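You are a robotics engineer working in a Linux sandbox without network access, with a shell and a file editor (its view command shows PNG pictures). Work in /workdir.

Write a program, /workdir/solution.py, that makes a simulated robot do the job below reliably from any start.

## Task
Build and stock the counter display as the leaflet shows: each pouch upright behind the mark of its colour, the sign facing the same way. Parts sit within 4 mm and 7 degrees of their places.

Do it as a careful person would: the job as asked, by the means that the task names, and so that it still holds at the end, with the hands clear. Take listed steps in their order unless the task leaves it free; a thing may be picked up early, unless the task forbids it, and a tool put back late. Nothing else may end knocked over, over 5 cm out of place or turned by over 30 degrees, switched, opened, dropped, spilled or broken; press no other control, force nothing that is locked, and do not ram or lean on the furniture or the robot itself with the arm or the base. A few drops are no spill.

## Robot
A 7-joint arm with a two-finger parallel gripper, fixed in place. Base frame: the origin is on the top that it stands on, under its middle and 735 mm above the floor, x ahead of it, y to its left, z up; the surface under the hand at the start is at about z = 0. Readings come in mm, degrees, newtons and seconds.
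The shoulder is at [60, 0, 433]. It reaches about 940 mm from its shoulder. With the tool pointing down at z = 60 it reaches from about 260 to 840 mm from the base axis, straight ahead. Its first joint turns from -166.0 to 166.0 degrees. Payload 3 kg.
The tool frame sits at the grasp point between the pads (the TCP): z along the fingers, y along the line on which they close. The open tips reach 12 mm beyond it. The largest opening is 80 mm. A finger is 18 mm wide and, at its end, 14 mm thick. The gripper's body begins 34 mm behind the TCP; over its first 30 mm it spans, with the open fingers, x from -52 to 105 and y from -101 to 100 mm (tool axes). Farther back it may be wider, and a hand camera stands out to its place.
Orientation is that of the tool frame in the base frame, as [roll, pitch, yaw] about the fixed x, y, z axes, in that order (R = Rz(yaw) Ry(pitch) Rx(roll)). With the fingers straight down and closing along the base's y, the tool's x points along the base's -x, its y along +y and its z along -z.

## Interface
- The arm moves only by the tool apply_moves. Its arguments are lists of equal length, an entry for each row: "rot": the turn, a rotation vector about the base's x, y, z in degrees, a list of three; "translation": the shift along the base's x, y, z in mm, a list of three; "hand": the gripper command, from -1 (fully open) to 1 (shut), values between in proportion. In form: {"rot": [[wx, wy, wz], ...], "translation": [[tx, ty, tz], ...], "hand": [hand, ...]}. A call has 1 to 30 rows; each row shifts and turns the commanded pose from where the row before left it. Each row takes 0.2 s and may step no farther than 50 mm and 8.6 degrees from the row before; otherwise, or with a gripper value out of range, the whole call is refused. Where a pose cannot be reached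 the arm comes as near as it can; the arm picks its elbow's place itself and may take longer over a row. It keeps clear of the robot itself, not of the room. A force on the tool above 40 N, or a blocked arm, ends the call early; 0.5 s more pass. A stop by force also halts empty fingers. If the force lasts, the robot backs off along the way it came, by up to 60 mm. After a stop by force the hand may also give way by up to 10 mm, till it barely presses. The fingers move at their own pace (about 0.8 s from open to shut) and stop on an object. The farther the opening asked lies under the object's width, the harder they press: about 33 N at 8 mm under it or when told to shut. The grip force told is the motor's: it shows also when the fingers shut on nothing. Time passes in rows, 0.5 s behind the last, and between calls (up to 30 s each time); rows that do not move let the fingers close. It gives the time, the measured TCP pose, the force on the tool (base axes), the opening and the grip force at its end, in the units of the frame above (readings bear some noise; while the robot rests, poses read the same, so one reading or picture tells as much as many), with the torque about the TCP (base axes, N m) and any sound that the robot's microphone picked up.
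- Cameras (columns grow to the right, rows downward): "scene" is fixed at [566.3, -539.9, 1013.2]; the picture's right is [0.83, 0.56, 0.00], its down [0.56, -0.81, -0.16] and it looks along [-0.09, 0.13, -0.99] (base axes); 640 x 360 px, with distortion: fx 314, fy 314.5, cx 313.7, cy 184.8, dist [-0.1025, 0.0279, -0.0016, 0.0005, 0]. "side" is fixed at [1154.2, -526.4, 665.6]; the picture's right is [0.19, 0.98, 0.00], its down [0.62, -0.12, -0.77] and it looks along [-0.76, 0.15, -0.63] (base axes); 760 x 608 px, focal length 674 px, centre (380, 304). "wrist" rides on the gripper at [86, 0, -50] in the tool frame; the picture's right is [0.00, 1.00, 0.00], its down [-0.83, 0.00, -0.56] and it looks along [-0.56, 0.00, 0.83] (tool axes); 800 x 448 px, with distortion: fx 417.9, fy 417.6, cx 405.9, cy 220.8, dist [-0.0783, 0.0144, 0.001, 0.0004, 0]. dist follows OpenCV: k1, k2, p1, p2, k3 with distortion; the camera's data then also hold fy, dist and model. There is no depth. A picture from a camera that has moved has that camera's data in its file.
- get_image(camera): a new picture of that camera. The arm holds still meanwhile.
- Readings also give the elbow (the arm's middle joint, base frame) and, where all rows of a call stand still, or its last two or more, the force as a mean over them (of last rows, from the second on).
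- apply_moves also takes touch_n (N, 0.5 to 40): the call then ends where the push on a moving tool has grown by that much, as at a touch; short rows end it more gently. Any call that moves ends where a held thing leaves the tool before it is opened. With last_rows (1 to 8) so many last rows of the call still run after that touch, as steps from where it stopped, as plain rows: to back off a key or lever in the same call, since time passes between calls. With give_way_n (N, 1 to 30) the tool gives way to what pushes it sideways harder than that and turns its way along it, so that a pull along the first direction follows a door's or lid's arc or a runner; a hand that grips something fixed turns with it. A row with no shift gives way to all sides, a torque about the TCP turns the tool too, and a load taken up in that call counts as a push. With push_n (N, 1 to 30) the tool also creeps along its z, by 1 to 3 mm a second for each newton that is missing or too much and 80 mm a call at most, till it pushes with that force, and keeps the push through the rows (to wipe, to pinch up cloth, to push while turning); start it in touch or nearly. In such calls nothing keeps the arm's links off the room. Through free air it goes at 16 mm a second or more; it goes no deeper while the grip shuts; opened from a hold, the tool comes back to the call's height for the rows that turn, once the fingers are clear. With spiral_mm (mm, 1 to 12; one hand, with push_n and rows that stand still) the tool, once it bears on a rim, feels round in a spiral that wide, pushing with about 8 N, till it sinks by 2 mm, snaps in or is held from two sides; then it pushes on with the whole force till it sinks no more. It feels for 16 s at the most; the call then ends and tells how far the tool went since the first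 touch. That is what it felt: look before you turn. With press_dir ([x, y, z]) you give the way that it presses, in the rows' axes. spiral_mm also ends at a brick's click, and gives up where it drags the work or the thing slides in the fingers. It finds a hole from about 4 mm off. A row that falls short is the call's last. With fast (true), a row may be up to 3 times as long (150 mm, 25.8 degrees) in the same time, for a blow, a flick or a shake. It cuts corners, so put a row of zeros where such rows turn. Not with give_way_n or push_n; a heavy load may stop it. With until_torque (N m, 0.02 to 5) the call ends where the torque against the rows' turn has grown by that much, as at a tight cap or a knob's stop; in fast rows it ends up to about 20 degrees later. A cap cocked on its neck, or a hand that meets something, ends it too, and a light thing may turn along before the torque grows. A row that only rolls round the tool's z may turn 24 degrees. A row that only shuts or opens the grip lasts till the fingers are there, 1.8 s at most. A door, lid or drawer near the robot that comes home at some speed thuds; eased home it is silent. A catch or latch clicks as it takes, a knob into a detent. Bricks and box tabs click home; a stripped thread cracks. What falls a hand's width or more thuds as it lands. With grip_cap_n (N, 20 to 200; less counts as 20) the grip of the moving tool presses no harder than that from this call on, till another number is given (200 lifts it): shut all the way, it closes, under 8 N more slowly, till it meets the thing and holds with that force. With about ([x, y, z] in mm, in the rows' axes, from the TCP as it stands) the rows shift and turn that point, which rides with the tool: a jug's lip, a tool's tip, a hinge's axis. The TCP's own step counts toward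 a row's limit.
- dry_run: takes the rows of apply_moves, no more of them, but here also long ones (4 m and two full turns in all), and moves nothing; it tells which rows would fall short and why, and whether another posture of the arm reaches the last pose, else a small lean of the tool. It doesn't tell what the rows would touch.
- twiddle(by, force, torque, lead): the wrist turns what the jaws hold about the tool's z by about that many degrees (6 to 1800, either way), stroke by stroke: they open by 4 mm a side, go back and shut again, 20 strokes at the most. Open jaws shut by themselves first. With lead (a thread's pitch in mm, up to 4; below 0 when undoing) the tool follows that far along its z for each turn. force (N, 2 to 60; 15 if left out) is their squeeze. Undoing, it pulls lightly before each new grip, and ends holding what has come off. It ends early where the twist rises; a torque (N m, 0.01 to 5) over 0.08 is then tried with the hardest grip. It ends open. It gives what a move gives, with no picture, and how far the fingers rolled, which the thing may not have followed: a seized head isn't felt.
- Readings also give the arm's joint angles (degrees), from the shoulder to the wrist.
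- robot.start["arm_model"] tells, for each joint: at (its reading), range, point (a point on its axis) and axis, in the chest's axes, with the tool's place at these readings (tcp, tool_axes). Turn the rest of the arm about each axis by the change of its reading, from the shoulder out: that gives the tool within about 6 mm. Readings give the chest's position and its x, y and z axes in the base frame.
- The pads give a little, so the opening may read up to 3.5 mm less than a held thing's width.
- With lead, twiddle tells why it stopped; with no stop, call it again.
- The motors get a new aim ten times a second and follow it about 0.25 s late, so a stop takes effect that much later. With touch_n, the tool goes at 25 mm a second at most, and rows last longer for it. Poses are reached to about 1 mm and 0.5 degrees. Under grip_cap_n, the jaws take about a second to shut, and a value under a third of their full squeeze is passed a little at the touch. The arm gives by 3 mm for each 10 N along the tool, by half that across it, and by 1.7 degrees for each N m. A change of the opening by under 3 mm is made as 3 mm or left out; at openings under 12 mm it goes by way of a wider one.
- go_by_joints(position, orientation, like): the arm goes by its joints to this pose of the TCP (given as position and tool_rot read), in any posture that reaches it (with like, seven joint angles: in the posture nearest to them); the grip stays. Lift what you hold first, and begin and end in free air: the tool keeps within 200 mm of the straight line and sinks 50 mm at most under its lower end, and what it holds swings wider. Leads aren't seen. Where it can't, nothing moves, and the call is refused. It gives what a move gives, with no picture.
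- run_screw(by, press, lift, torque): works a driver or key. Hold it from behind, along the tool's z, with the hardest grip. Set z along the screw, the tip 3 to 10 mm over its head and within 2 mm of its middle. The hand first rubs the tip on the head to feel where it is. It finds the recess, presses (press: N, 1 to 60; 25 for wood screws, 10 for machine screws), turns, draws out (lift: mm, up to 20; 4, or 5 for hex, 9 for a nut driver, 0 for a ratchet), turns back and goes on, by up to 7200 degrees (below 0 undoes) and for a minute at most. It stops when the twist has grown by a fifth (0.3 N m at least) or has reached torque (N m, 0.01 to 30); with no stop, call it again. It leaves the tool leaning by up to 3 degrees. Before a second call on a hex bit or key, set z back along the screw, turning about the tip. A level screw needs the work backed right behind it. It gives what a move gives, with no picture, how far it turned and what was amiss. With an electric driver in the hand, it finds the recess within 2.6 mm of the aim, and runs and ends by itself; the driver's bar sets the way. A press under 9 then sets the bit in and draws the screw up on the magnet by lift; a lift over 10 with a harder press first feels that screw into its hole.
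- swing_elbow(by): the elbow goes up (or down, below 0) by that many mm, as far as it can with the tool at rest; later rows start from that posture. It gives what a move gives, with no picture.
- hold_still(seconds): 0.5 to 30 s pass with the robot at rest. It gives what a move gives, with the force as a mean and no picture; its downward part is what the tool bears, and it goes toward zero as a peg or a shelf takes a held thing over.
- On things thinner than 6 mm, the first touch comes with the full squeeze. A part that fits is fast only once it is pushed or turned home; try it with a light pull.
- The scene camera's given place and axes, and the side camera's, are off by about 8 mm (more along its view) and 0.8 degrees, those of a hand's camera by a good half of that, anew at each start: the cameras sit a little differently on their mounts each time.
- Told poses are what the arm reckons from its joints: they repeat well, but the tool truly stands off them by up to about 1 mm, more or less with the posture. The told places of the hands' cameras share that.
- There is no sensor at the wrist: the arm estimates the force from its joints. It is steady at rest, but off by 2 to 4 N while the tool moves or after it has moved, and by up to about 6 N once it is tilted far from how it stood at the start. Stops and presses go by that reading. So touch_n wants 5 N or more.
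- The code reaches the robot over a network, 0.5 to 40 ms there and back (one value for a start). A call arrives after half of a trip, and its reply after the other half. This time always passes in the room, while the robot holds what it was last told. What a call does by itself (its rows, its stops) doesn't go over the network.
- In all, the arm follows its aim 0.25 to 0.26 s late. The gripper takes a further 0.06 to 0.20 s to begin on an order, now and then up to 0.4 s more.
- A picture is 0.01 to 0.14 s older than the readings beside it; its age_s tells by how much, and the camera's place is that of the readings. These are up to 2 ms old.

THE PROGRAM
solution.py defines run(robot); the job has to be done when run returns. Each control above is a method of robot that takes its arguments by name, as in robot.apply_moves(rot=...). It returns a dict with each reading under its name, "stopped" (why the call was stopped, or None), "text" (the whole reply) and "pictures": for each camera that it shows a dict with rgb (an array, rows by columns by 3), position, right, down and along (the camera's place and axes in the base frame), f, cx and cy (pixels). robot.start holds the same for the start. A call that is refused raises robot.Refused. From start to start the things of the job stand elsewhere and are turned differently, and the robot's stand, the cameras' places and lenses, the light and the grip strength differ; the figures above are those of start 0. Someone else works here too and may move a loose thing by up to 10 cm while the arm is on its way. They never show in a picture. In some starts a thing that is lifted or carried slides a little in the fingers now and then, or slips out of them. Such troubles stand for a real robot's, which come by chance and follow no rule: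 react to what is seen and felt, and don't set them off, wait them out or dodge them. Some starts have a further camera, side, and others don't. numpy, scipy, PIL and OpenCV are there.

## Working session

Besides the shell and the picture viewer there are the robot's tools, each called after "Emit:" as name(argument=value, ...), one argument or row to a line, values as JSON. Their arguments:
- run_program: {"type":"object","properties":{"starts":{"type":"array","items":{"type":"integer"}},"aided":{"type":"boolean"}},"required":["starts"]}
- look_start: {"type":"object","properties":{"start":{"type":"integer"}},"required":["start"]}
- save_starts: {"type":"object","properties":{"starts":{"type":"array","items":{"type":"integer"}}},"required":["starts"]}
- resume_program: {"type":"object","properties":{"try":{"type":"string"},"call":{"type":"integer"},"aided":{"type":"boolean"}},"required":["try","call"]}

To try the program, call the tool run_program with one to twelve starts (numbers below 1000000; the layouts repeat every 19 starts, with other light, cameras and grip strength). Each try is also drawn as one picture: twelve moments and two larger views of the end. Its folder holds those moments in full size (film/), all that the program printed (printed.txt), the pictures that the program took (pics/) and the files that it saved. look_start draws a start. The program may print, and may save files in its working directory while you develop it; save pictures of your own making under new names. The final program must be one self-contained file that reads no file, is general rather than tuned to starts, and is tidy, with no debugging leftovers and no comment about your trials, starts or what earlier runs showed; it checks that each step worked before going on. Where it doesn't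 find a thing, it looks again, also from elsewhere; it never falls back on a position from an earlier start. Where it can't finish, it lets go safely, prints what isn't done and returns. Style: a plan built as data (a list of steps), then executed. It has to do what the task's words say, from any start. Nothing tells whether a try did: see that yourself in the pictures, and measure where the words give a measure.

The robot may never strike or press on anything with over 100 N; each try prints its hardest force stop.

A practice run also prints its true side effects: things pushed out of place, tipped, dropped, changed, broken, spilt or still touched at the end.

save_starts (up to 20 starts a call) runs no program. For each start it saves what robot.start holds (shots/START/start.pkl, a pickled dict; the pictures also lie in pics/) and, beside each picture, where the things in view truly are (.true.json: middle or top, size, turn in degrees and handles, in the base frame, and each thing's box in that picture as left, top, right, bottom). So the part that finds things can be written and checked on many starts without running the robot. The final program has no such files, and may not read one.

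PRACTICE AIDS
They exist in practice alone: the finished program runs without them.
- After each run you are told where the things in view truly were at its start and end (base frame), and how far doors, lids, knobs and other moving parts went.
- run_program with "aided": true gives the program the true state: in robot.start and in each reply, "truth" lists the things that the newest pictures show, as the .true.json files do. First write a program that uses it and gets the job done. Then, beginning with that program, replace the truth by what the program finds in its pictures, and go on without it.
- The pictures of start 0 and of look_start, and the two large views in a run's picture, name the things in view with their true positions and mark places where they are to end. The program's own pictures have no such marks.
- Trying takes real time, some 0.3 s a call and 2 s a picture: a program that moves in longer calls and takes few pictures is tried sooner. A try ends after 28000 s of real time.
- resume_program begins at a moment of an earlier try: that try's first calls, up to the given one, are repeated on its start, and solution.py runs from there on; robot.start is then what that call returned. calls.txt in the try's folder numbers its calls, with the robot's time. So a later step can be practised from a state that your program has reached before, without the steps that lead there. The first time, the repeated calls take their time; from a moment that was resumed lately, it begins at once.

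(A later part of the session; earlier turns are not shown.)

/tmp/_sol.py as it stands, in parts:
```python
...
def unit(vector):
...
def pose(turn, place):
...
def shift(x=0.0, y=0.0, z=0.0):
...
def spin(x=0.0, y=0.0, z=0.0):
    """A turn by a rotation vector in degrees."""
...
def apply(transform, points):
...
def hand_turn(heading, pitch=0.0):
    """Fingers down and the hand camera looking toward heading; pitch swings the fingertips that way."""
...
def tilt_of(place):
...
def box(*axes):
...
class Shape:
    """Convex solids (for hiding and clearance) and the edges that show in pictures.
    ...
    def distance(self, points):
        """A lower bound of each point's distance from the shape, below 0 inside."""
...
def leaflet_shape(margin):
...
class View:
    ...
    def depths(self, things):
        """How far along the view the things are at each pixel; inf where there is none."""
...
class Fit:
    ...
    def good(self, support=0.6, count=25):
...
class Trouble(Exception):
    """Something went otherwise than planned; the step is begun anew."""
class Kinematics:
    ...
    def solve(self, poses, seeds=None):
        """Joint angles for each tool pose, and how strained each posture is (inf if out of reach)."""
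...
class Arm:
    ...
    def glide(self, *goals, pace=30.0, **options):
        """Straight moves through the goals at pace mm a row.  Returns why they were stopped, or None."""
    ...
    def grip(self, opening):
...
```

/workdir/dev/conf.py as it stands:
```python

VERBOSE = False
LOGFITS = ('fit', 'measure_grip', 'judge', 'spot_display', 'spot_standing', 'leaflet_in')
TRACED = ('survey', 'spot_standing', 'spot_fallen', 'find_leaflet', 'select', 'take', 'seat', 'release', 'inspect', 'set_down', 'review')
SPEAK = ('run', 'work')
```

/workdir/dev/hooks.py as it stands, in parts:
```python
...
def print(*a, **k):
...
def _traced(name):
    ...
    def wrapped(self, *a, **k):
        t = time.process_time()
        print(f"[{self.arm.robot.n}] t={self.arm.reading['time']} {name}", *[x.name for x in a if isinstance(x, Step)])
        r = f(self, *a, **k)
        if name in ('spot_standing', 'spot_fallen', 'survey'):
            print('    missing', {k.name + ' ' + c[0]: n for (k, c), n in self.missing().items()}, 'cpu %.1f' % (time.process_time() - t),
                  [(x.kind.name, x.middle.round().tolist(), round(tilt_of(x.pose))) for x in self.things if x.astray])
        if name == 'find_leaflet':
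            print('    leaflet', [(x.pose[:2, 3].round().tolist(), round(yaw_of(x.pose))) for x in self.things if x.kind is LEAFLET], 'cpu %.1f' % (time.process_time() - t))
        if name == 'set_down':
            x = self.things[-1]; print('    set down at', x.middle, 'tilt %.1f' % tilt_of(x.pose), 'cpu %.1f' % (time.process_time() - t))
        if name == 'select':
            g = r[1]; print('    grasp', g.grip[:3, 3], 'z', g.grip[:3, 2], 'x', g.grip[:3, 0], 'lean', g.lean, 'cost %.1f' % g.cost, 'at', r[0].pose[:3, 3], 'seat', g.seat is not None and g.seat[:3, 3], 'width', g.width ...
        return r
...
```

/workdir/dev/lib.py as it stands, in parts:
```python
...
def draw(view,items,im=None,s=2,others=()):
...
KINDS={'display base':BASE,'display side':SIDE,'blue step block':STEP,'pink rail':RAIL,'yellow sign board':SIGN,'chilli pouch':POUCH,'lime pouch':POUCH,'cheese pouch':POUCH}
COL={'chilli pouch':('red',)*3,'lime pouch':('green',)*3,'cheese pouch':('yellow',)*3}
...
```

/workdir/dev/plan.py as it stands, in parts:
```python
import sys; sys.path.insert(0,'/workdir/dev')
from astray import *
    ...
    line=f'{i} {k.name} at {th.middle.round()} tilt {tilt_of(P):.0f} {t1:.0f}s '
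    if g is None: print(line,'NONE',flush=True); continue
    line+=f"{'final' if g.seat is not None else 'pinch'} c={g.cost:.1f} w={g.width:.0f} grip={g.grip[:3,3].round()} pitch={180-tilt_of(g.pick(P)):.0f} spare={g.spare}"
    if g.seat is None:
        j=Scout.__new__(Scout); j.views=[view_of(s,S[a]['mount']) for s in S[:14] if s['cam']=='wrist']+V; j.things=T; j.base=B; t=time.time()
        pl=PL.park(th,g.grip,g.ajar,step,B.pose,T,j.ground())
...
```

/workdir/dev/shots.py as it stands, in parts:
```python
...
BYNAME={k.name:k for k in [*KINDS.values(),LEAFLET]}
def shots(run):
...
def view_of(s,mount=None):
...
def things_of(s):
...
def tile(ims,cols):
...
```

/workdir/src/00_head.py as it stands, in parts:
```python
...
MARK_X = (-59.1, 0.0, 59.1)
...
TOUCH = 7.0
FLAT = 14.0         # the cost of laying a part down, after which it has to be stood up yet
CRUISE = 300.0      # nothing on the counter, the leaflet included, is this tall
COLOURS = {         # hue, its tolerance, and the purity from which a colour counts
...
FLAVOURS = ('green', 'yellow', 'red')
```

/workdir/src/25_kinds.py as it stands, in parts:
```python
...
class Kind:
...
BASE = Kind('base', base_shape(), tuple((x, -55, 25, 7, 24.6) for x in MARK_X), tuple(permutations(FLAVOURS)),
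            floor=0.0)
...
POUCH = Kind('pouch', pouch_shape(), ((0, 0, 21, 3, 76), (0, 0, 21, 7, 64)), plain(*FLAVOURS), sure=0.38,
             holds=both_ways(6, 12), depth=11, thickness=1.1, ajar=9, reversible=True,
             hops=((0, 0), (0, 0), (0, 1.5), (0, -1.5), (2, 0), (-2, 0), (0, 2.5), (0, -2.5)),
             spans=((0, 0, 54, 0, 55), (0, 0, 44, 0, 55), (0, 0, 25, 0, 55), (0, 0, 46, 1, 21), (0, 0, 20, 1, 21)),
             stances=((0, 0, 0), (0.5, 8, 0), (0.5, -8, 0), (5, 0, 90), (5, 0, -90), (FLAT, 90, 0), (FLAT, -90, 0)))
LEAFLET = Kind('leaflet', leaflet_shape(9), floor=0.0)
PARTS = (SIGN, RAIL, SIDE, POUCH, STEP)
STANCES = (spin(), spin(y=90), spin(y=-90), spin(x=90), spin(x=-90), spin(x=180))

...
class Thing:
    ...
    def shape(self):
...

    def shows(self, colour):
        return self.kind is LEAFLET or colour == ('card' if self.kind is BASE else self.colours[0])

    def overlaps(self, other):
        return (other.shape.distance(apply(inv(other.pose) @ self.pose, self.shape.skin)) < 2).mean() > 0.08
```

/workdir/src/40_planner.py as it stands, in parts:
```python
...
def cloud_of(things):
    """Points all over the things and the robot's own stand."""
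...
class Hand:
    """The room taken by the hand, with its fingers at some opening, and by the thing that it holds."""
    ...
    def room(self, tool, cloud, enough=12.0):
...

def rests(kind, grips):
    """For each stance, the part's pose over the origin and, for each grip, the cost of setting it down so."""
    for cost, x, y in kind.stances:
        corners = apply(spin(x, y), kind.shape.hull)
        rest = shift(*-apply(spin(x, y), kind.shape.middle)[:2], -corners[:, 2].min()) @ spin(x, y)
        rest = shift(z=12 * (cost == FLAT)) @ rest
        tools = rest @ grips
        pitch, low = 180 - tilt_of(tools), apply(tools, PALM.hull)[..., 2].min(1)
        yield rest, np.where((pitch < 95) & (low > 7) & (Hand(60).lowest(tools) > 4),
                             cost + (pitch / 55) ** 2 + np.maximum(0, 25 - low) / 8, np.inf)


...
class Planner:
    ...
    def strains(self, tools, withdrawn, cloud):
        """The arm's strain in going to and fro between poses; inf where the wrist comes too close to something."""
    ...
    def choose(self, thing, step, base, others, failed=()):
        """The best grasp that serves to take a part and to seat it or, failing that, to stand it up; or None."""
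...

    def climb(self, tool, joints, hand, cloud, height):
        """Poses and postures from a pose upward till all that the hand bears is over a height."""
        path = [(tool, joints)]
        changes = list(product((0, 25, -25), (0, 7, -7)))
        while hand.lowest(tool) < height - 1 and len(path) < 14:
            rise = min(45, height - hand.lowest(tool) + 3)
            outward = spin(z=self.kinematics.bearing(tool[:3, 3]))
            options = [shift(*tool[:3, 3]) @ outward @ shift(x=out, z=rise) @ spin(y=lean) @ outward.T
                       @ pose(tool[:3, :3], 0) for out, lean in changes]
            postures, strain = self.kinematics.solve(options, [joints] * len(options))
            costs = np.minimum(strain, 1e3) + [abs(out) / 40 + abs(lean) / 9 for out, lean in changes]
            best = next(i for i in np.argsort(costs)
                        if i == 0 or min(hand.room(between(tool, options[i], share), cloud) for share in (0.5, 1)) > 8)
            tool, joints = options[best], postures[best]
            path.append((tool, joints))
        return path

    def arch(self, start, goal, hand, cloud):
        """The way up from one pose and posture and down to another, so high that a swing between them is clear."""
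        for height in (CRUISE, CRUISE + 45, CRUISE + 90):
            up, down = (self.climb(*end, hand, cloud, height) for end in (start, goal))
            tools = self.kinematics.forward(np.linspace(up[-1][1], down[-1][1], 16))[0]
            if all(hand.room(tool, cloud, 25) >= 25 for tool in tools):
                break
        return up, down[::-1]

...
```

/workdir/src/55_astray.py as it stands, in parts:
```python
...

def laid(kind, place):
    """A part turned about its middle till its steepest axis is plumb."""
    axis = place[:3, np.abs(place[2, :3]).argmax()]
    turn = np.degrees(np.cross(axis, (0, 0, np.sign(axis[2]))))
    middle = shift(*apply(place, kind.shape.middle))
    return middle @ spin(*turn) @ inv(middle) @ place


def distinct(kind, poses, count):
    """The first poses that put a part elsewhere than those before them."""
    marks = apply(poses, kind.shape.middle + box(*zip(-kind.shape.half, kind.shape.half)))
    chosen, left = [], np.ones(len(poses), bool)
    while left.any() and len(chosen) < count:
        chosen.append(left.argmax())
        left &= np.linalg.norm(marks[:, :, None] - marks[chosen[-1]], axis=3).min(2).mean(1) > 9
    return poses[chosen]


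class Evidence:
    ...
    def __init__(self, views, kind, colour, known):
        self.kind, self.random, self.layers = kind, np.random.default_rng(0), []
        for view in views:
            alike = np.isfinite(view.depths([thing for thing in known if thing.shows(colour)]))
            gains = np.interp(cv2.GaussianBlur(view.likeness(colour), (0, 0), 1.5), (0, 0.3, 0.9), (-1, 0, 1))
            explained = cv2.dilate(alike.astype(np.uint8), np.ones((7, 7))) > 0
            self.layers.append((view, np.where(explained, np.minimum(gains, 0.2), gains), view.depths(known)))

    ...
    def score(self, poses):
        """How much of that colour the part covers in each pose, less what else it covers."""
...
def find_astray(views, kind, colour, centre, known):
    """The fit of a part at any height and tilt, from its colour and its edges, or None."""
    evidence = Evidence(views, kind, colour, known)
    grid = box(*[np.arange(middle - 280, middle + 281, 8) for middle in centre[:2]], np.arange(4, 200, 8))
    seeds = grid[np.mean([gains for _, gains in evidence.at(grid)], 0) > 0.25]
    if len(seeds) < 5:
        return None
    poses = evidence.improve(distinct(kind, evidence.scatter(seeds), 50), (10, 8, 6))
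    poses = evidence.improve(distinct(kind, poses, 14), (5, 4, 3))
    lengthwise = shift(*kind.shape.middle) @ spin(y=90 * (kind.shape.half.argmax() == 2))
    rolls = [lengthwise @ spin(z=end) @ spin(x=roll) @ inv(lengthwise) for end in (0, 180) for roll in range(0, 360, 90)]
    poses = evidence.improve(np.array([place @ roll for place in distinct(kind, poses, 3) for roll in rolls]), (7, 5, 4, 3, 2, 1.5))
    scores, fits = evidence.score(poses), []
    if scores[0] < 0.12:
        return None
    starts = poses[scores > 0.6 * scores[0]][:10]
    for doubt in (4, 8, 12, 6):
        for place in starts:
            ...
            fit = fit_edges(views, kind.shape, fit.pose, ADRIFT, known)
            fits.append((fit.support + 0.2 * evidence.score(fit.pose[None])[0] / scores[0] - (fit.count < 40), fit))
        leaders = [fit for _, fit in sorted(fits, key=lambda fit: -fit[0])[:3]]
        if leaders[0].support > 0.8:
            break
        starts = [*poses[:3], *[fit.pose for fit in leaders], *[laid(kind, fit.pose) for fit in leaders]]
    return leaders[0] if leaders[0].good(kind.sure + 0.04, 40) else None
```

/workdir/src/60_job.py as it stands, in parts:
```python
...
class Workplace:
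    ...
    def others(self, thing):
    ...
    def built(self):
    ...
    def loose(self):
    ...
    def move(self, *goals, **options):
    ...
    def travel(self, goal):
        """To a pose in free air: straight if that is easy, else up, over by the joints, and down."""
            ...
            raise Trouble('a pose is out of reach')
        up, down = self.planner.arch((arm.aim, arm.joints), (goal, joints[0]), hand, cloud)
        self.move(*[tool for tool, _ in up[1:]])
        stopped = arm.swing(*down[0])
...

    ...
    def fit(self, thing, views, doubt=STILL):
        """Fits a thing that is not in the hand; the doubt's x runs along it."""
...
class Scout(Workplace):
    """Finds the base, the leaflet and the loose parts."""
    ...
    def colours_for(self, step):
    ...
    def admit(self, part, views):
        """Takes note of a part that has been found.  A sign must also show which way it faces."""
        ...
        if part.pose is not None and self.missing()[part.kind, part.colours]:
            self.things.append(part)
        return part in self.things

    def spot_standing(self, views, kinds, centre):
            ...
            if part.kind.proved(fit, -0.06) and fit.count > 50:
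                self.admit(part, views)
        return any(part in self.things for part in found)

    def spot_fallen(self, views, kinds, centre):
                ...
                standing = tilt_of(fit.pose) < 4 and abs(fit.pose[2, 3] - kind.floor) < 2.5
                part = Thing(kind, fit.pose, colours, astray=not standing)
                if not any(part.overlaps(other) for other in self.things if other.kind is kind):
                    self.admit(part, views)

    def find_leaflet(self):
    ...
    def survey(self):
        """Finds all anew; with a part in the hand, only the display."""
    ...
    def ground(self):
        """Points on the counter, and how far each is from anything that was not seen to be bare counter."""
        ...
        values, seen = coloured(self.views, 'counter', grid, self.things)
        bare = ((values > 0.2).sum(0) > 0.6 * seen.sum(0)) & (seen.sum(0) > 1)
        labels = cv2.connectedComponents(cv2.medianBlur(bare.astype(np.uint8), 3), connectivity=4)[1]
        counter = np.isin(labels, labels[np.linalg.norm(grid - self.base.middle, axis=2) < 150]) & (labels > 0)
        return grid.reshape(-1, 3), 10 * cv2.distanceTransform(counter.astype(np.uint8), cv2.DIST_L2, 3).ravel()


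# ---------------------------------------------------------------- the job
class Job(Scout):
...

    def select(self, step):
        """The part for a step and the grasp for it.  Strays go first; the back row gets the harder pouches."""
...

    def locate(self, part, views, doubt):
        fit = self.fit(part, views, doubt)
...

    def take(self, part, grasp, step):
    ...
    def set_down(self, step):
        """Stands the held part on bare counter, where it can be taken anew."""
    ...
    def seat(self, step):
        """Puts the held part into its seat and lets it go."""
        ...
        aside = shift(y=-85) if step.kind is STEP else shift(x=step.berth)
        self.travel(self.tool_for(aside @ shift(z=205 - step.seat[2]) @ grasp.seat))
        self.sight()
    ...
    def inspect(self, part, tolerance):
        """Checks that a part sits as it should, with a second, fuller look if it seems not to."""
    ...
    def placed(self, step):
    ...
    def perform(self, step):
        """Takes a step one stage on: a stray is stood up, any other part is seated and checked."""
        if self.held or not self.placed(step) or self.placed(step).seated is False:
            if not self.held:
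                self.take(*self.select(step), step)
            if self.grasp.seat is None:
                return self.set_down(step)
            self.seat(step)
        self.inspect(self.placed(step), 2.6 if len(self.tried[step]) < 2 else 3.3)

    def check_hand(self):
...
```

View /workdir/runs/019_start5/film.png

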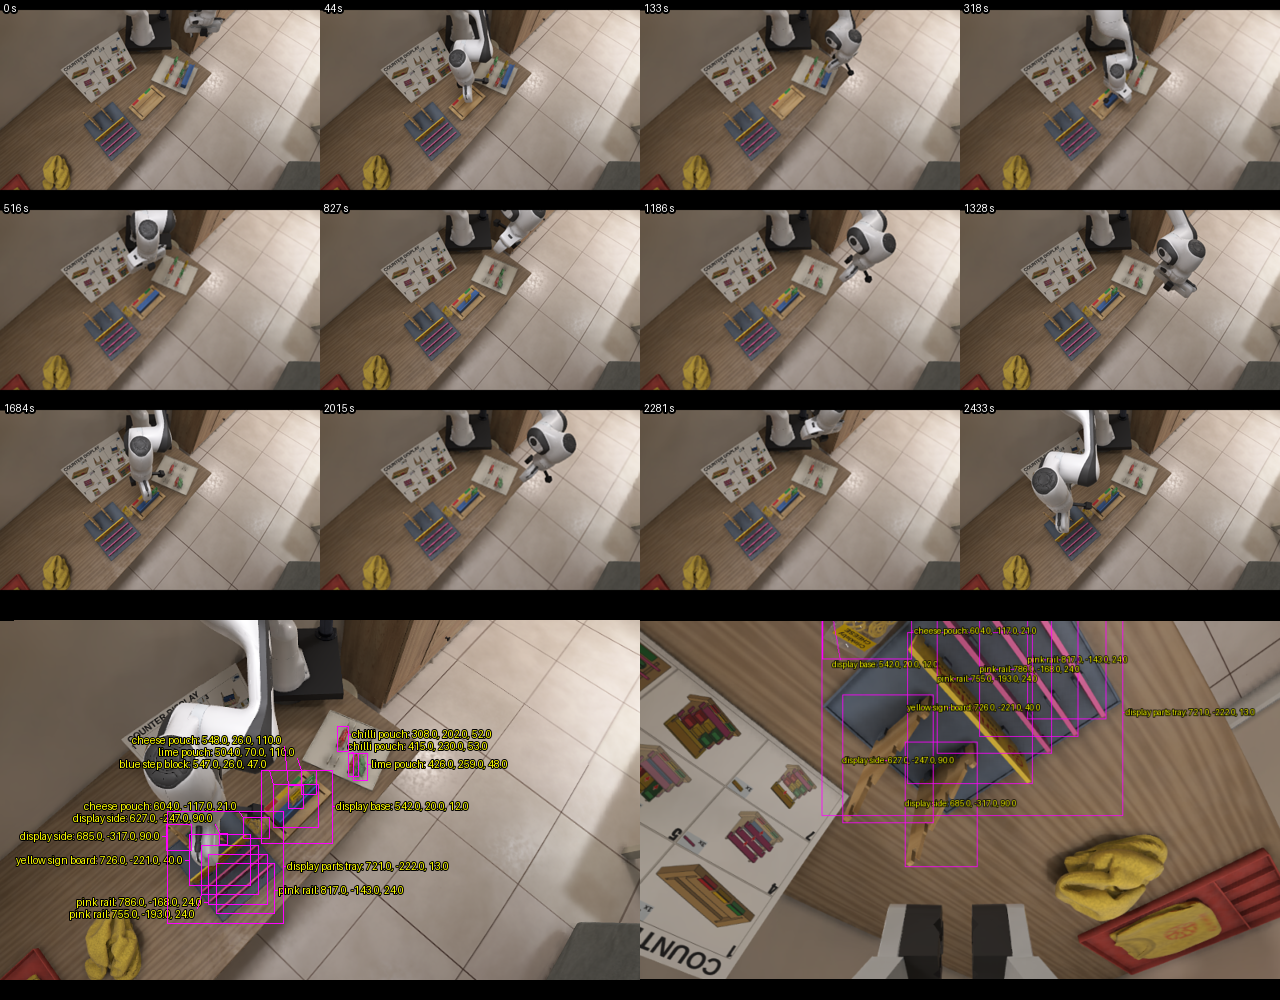

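```bash
cd /workdir; python3 - <<'E'
import sys; sys.path.insert(0,'/workdir/dev'); from ed import *
sub('25_kinds.py',"LEAFLET = Kind('leaflet', leaflet_shape(9), floor=0.0)\n","LEAFLET = Kind('leaflet', leaflet_shape(9), floor=0.0)\nMARK = Kind('mark', Shape([box((-28, 28), (-66.5, -45), (0, 25))]))\n")
cut('25_kinds.py',"    def shows(self, colour):","    def overlaps",'''    def showing(self, colour):
        """What there is of a colour on it, as a list of things."""
        if self.kind is BASE and colour in FLAVOURS:
            return [Thing(MARK, self.pose @ shift(x=MARK_X[self.colours.index(colour)]))]
        return [self] * (self.kind is LEAFLET or colour == ('card' if self.kind is BASE else self.colours[0]))

''')
cut('25_kinds.py',"    def overlaps",None,'''    def depths_in(self, other):
        """How deep each point of its skin lies inside another thing."""
        return -other.shape.distance(apply(inv(other.pose) @ self.pose, self.shape.skin))

    def overlaps(self, other):
        return (self.depths_in(other) > -2).mean() > 0.08

    def pierces(self, other):
        return other.kind is not LEAFLET and (self.depths_in(other) > 2.5).mean() > 0.04
''')
sub('55_astray.py',"view.depths([thing for thing in known if thing.shows(colour)])","view.depths([part for thing in known for part in thing.showing(colour)])")
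sub('55_astray.py','''            fits.append((fit.support + 0.2 * evidence.score(fit.pose[None])[0] / scores[0] - (fit.count < 40), fit))
''','''            if fit.count < 40 or any(Thing(kind, fit.pose).pierces(other) for other in known):
                fit.support = 0.0
            fits.append((fit.support + 0.2 * evidence.score(fit.pose[None])[0] / scores[0], fit))
''')
sub('55_astray.py',"leaders[0].good(kind.sure + 0.04, 40)","leaders[0].support > kind.sure + 0.04")
sub('40_planner.py','''    def arch(self, start, goal, hand, cloud):
        """The way up from one pose and posture and down to another, so high that a swing between them is clear."""
        for height in (CRUISE, CRUISE + 45, CRUISE + 90):
''','''    def arch(self, start, goal, hand, cloud, least):
        """The way up from one pose and posture and down to another, so high that a swing between them is clear."""
        for height in np.arange(least, CRUISE + 100, 32):
''')
sub('60_job.py','''        up, down = self.planner.arch((arm.aim, arm.joints), (goal, joints[0]), hand, cloud)
''','''        low = self.held and any(thing.kind is LEAFLET for thing in self.things)
        up, down = self.planner.arch((arm.aim, arm.joints), (goal, joints[0]), hand, cloud, CARRY if low else CRUISE)
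''')
sub('00_head.py',"CRUISE = 300.0 ","CARRY = 205.0       # a part that is carried so high clears all but the leaflet and the sign\nCRUISE = 300.0 ")
sub('60_job.py',"shift(z=205 - step.seat[2])","shift(z=CARRY - step.seat[2])")
sub('40_planner.py',"    def climb(",'''    def strokes(self, thing, way, cloud):
        """Two tool poses between which the shut fingers can press on a part and move it some way, or None."""
        skin, hand, options = apply(thing.pose, thing.shape.skin), Hand(0), []
        for share in (0.3, 0, 0.6):
            spot = thing.middle + share * unit(way) * ((skin - thing.middle) @ unit(way)).max()
            under = skin[np.linalg.norm((skin - spot)[:, :2], axis=1) < 9]
            options += [(abs(pitch) / 15 + 2 * abs(share - 0.3), shift(*spot[:2], under[:, 2].max()) @ hand_turn(heading, pitch) @ shift(z=-12))
                        for heading in range(0, 360, 20) for pitch in (0, 15, -15, 30, -30) if len(under) > 6]
        starts = np.array([start for _, start in options])
        costs = self.strains(starts, shift(*way) @ starts, cloud) + [cost for cost, _ in options]
        for i in np.argsort(costs)[:np.isfinite(costs).sum()]:
            path = [shift(*share * way, ) @ starts[i] for share in (0, 0.33, 0.67, 1)] + [shift(z=40) @ starts[i]]
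            if all(hand.room(tool, cloud) > 2 for tool in path):
                return starts[i], shift(*way) @ starts[i]
        return None

    def drag(self, thing, step, base, others, ground):
        """How to draw a part that can't be taken over the counter to where it can, or None."""
        (points, free), cloud, tries = ground, cloud_of(others), 0

        def wedged(way):
            return max(replace(thing, pose=shift(*way) @ thing.pose).depths_in(other).max() for other in others)

        flat = laid(thing.kind, thing.pose)
        flat = shift(z=-apply(flat, thing.shape.hull)[:, 2].min()) @ flat
        ways = np.array([apply(spin(z=angle), (length, 0, 0)) for length in (35, 60, 90, 125) for angle in range(0, 360, 20)])
        margins = free[cKDTree(points).query(thing.middle * (1, 1, 0) + ways)[1]]
        limit = max(-2, wedged((0, 0, 0)) + 1.5)
        for way, margin in sorted(zip(ways, margins), key=lambda option: np.linalg.norm(option[0]) - min(option[1], 70)):
            if margin > 15 and tries < 14 and all(wedged(share * way) < limit for share in (0.15, 0.4, 0.7, 1)):
                tries += 1
                stroke = self.strokes(thing, way, cloud)
                if stroke and self.choose(replace(thing, pose=shift(*way) @ flat), step, base, others):
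                    return stroke
        return None

    def climb(''')
sub('40_planner.py',"shift(*share * way, )","shift(*share * way)")
s=open('/workdir/src/55_astray.py').read(); i=s.index('def laid('); j=s.index('def distinct(')
laid=s[i:j]; open('/workdir/src/55_astray.py','w').write(s[:i]+s[j:])
sub('40_planner.py',"def rests(kind, grips):",laid+"def rests(kind, grips):")
cut('60_job.py',"    def select(self, step):","    def locate(",'''    def select(self, parts, step):
        """One of the parts and the grasp for it, or None.  The back row gets the pouches that are harder to take."""
        options = [(part, self.planner.choose(part, step, self.base.pose, self.others(part), self.tried[step]))
                   for part in parts]
        sense = -1 if step.kind is POUCH and not self.tried[step] else 1
        return min((option for option in options if option[1]), key=lambda option: sense * option[1].cost, default=None)

    def fetch(self, step):
        """Takes a part for a step, a stray first, or draws a stray to where it can be taken."""
        parts = [part for part in self.built() if part.step is step] or [
            part for part in self.loose() if part.kind is step.kind and part.colours == self.colours_for(step)]
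        for astray in (True, False):
            group = [part for part in parts if part.astray == astray]
            choice = self.select(group, step)
            if choice:
                return self.take(*choice, step)
            for part in group * astray:
                stroke = self.planner.drag(part, step, self.base.pose, self.others(part), self.ground())
                if stroke:
                    return self.draw_clear(part, *stroke)
        raise Trouble(f'no {step.kind.name} can be taken' if parts else f'no {step.kind.name} is to be found')

    def draw_clear(self, part, start, end):
        arm, way = self.arm, (end - start)[:3, 3]
        arm.grip(0)
        self.travel(shift(z=40) @ start)
        if arm.glide(shift(z=-8) @ start, pace=3, touch_n=TOUCH) and (arm.tool - start)[2, 3] < 8:
            arm.glide(shift(z=-1.5) @ arm.aim)
            arm.glide(shift(*way) @ arm.aim, pace=5, touch_n=2 * TOUCH)
            part.pose = shift(*way) @ part.pose
        self.move(shift(z=40) @ arm.aim, pace=10)
        self.survey()

''')
sub('60_job.py','''        if self.held or not self.placed(step) or self.placed(step).seated is False:
            if not self.held:
                self.take(*self.select(step), step)
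            if self.grasp.seat is None:
                return self.set_down(step)
            self.seat(step)
        self.inspect(self.placed(step), 2.6 if len(self.tried[step]) < 2 else 3.3)
''','''        if not self.held and (not self.placed(step) or self.placed(step).seated is False):
            self.fetch(step)
        if self.held:
            (self.set_down if self.grasp.seat is None else self.seat)(step)
        if self.placed(step):
            self.inspect(self.placed(step), 2.6 if len(self.tried[step]) < 2 else 3.3)
''')
sub('60_job.py','''(seen.sum(0) > 1)
''','''(seen.sum(0) > 1)
        for part in self.loose():
            skin = apply(part.pose, part.shape.skin)
            if skin[:, 2].min() < 3 and part.astray:
                bare |= cKDTree(skin[:, :2]).query(grid[..., :2])[0] < 10
''')
sub('60_job.py','''                if not any(part.overlaps(other) for other in self.things if other.kind is kind):
                    self.admit(part, views)
''','''                self.admit(part, views)
''')
sub('60_job.py','''                part = Thing(kind, fit.pose, colours, astray=not standing)
                self.admit(part, views)
''','''                self.admit(Thing(kind, fit.pose, colours, astray=not standing), views)
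''')
sub('60_job.py','''            self.things.append(part)
        return part in self.things
''','''            self.things.append(part)
''')
H='/workdir/dev/hooks.py'
sub(H,"if name == 'select':","if name == 'select' and r:")
sub('/workdir/dev/conf.py',"'set_down',","'set_down', 'draw_clear',")
sub('/workdir/dev/plan.py',"if g is None: print(line,'NONE',flush=True); continue","""if g is None:
        j=Scout.__new__(Scout); j.views=[view_of(s,S[a]['mount']) for s in S[:14] if s['cam']=='wrist']+V; j.things=T+[th]; j.base=B; t=time.time()
        r=PL.drag(th,step,B.pose,T,j.ground())
        print(line,'drag',r and (r[0][:3,3].round(),(r[1]-r[0])[:3,3].round(),round(180-tilt_of(r[0]))),'%.0fs'%(time.time()-t),flush=True); continue""")
E
(python3 dev/plan.py 3 15 > /tmp/a1.txt 2>&1 &  python3 dev/plan.py 19 32 > /tmp/a2.txt 2>&1; wait); cat /tmp/a1.txt /tmp/a2.txt
cat > dev/stray.py <<'E'
"""python3 dev/stray.py RUN kind colour v v v : find_astray on logged views"""
import sys; sys.path.insert(0,'/workdir/dev')
from shots import *
S=shots(sys.argv[1]); k=BYNAME[sys.argv[2]]; c=sys.argv[3]; n=list(map(int,sys.argv[4:]))
V=[view_of(S[i]) for i in n]; T=[t for t in things_of(S[n[-1]]) if not (t.kind is k and tilt_of(t.pose)>20)]
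tr={tuple(t['centre']):t for i in n for t in S[i]['truth'] if KINDS.get(t['name']) is k and (k is not POUCH or COL[t['name']][0]==c)}
A=sum(np.eye(3)-np.outer(v.eye[:3,2],v.eye[:3,2]) for v in V); b=sum((np.eye(3)-np.outer(v.eye[:3,2],v.eye[:3,2]))@v.eye[:3,3] for v in V)
f=find_astray(V,k,c,np.linalg.solve(A,b),T)
print([(t['centre'],t['tilt']) for t in tr.values()], f and (apply(f.pose,k.shape.middle),tilt_of(f.pose),f.support,f.count))
cv2.imwrite('/tmp/v.png',tile([draw(v,[(k.shape,f.pose)] if f else [],None,1,T) for v in V],2))
E
python3 dev/stray.py 19/5 pouch yellow 56 57 58
```

```text
3 pouch at [ 600. -241.   19.] tilt 90 16s  drag None 59s
15 side at [777.  34.   9.] tilt 91 2s  drag (array([754.,  42.,  23.]), array([-33.,  12.,   0.]), 0) 3s
19 pouch at [ 621. -315.   33.] tilt 70 5s  drag None 2s
32 pouch at [ 459. -306.   10.] tilt 88 6s  drag (array([ 471., -306.,   32.]), array([35.,  0.,  0.]), 0) 3s
[([276.0, 311.0, 52.0], 0), ([604.0, -117.0, 21.0], 90)] (array([ 604.32, -116.56,   22.99]), np.float64(91.30062198031371), np.float64(0.7870514820592823), np.float64(64.10000000000001))
```

```bash
cd /workdir; ls; ls runs | tail -5; wc -l src/*.py; cat dev/build.sh; cat dev/i1.py; cat dev/inject.py; cat dev/conf.py
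```

```text
__pycache__
dev
pics
runs
shots
solution.py
src
src_016
start0
tab.py
017_start9
018_start0
018_start5
019_start13
019_start5
    31 src/00_head.py
   209 src/10_geometry.py
   274 src/20_vision.py
   137 src/25_kinds.py
   187 src/30_arm.py
   324 src/40_planner.py
   127 src/50_finding.py
   110 src/55_astray.py
   575 src/60_job.py
  1974 total
#!/bin/bash
# usage: build.sh [final | extra dev files...]
cd /workdir
if [ "$1" = final ]; then cat src/*.py > solution.py; else
{ cat src/*.py; cat dev/conf.py dev/hooks.py; for f in "$@"; do cat dev/$f.py; done; } > solution.py; fi
python3 -m py_compile solution.py && wc -l solution.py
SUBSET, DROPS, SHARE, SEED = [2, 6, 7, 9], [2, 6, 7, 9], (0.45, 0.9), 0


_run0, _seat0, _undone0 = run, Job.seat, Job.undone


def _seat(self, step):
    todo = CTX.setdefault('drops', None)
    if todo is None:
        CTX['rng'] = np.random.default_rng(int(abs(self.base.pose[0, 3])) // 5 + SEED)
        todo = CTX['drops'] = [PLAN[i] for i in (DROPS if not isinstance(DROPS, int) else CTX['rng'].choice(13, DROPS, replace=False))]
    if step in todo:
        todo.remove(step)
        self.rise()
        goal = self.tool_for(shift(z=205 - step.seat[2]) @ self.grasp.seat)
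        goal[2, 3] = max(goal[2, 3], self.arm.aim[2, 3])
        self.travel(between(self.arm.aim, goal, CTX['rng'].uniform(*SHARE)))
        self.arm.grip(40); self.arm.rest(2); self.arm.grip(0)
        raise Trouble('injected ' + step.name)
    _seat0(self, step)


Job.seat = _seat
Job.undone = lambda self: [s for s in _undone0(self) if SUBSET is None or PLAN.index(s) in SUBSET]

VERBOSE = False
LOGFITS = ('fit', 'measure_grip', 'judge', 'spot_display', 'spot_standing', 'leaflet_in')
TRACED = ('survey', 'spot_standing', 'spot_fallen', 'find_leaflet', 'select', 'take', 'seat', 'release', 'inspect', 'set_down', 'draw_clear', 'review')
SPEAK = ('run', 'work')
```

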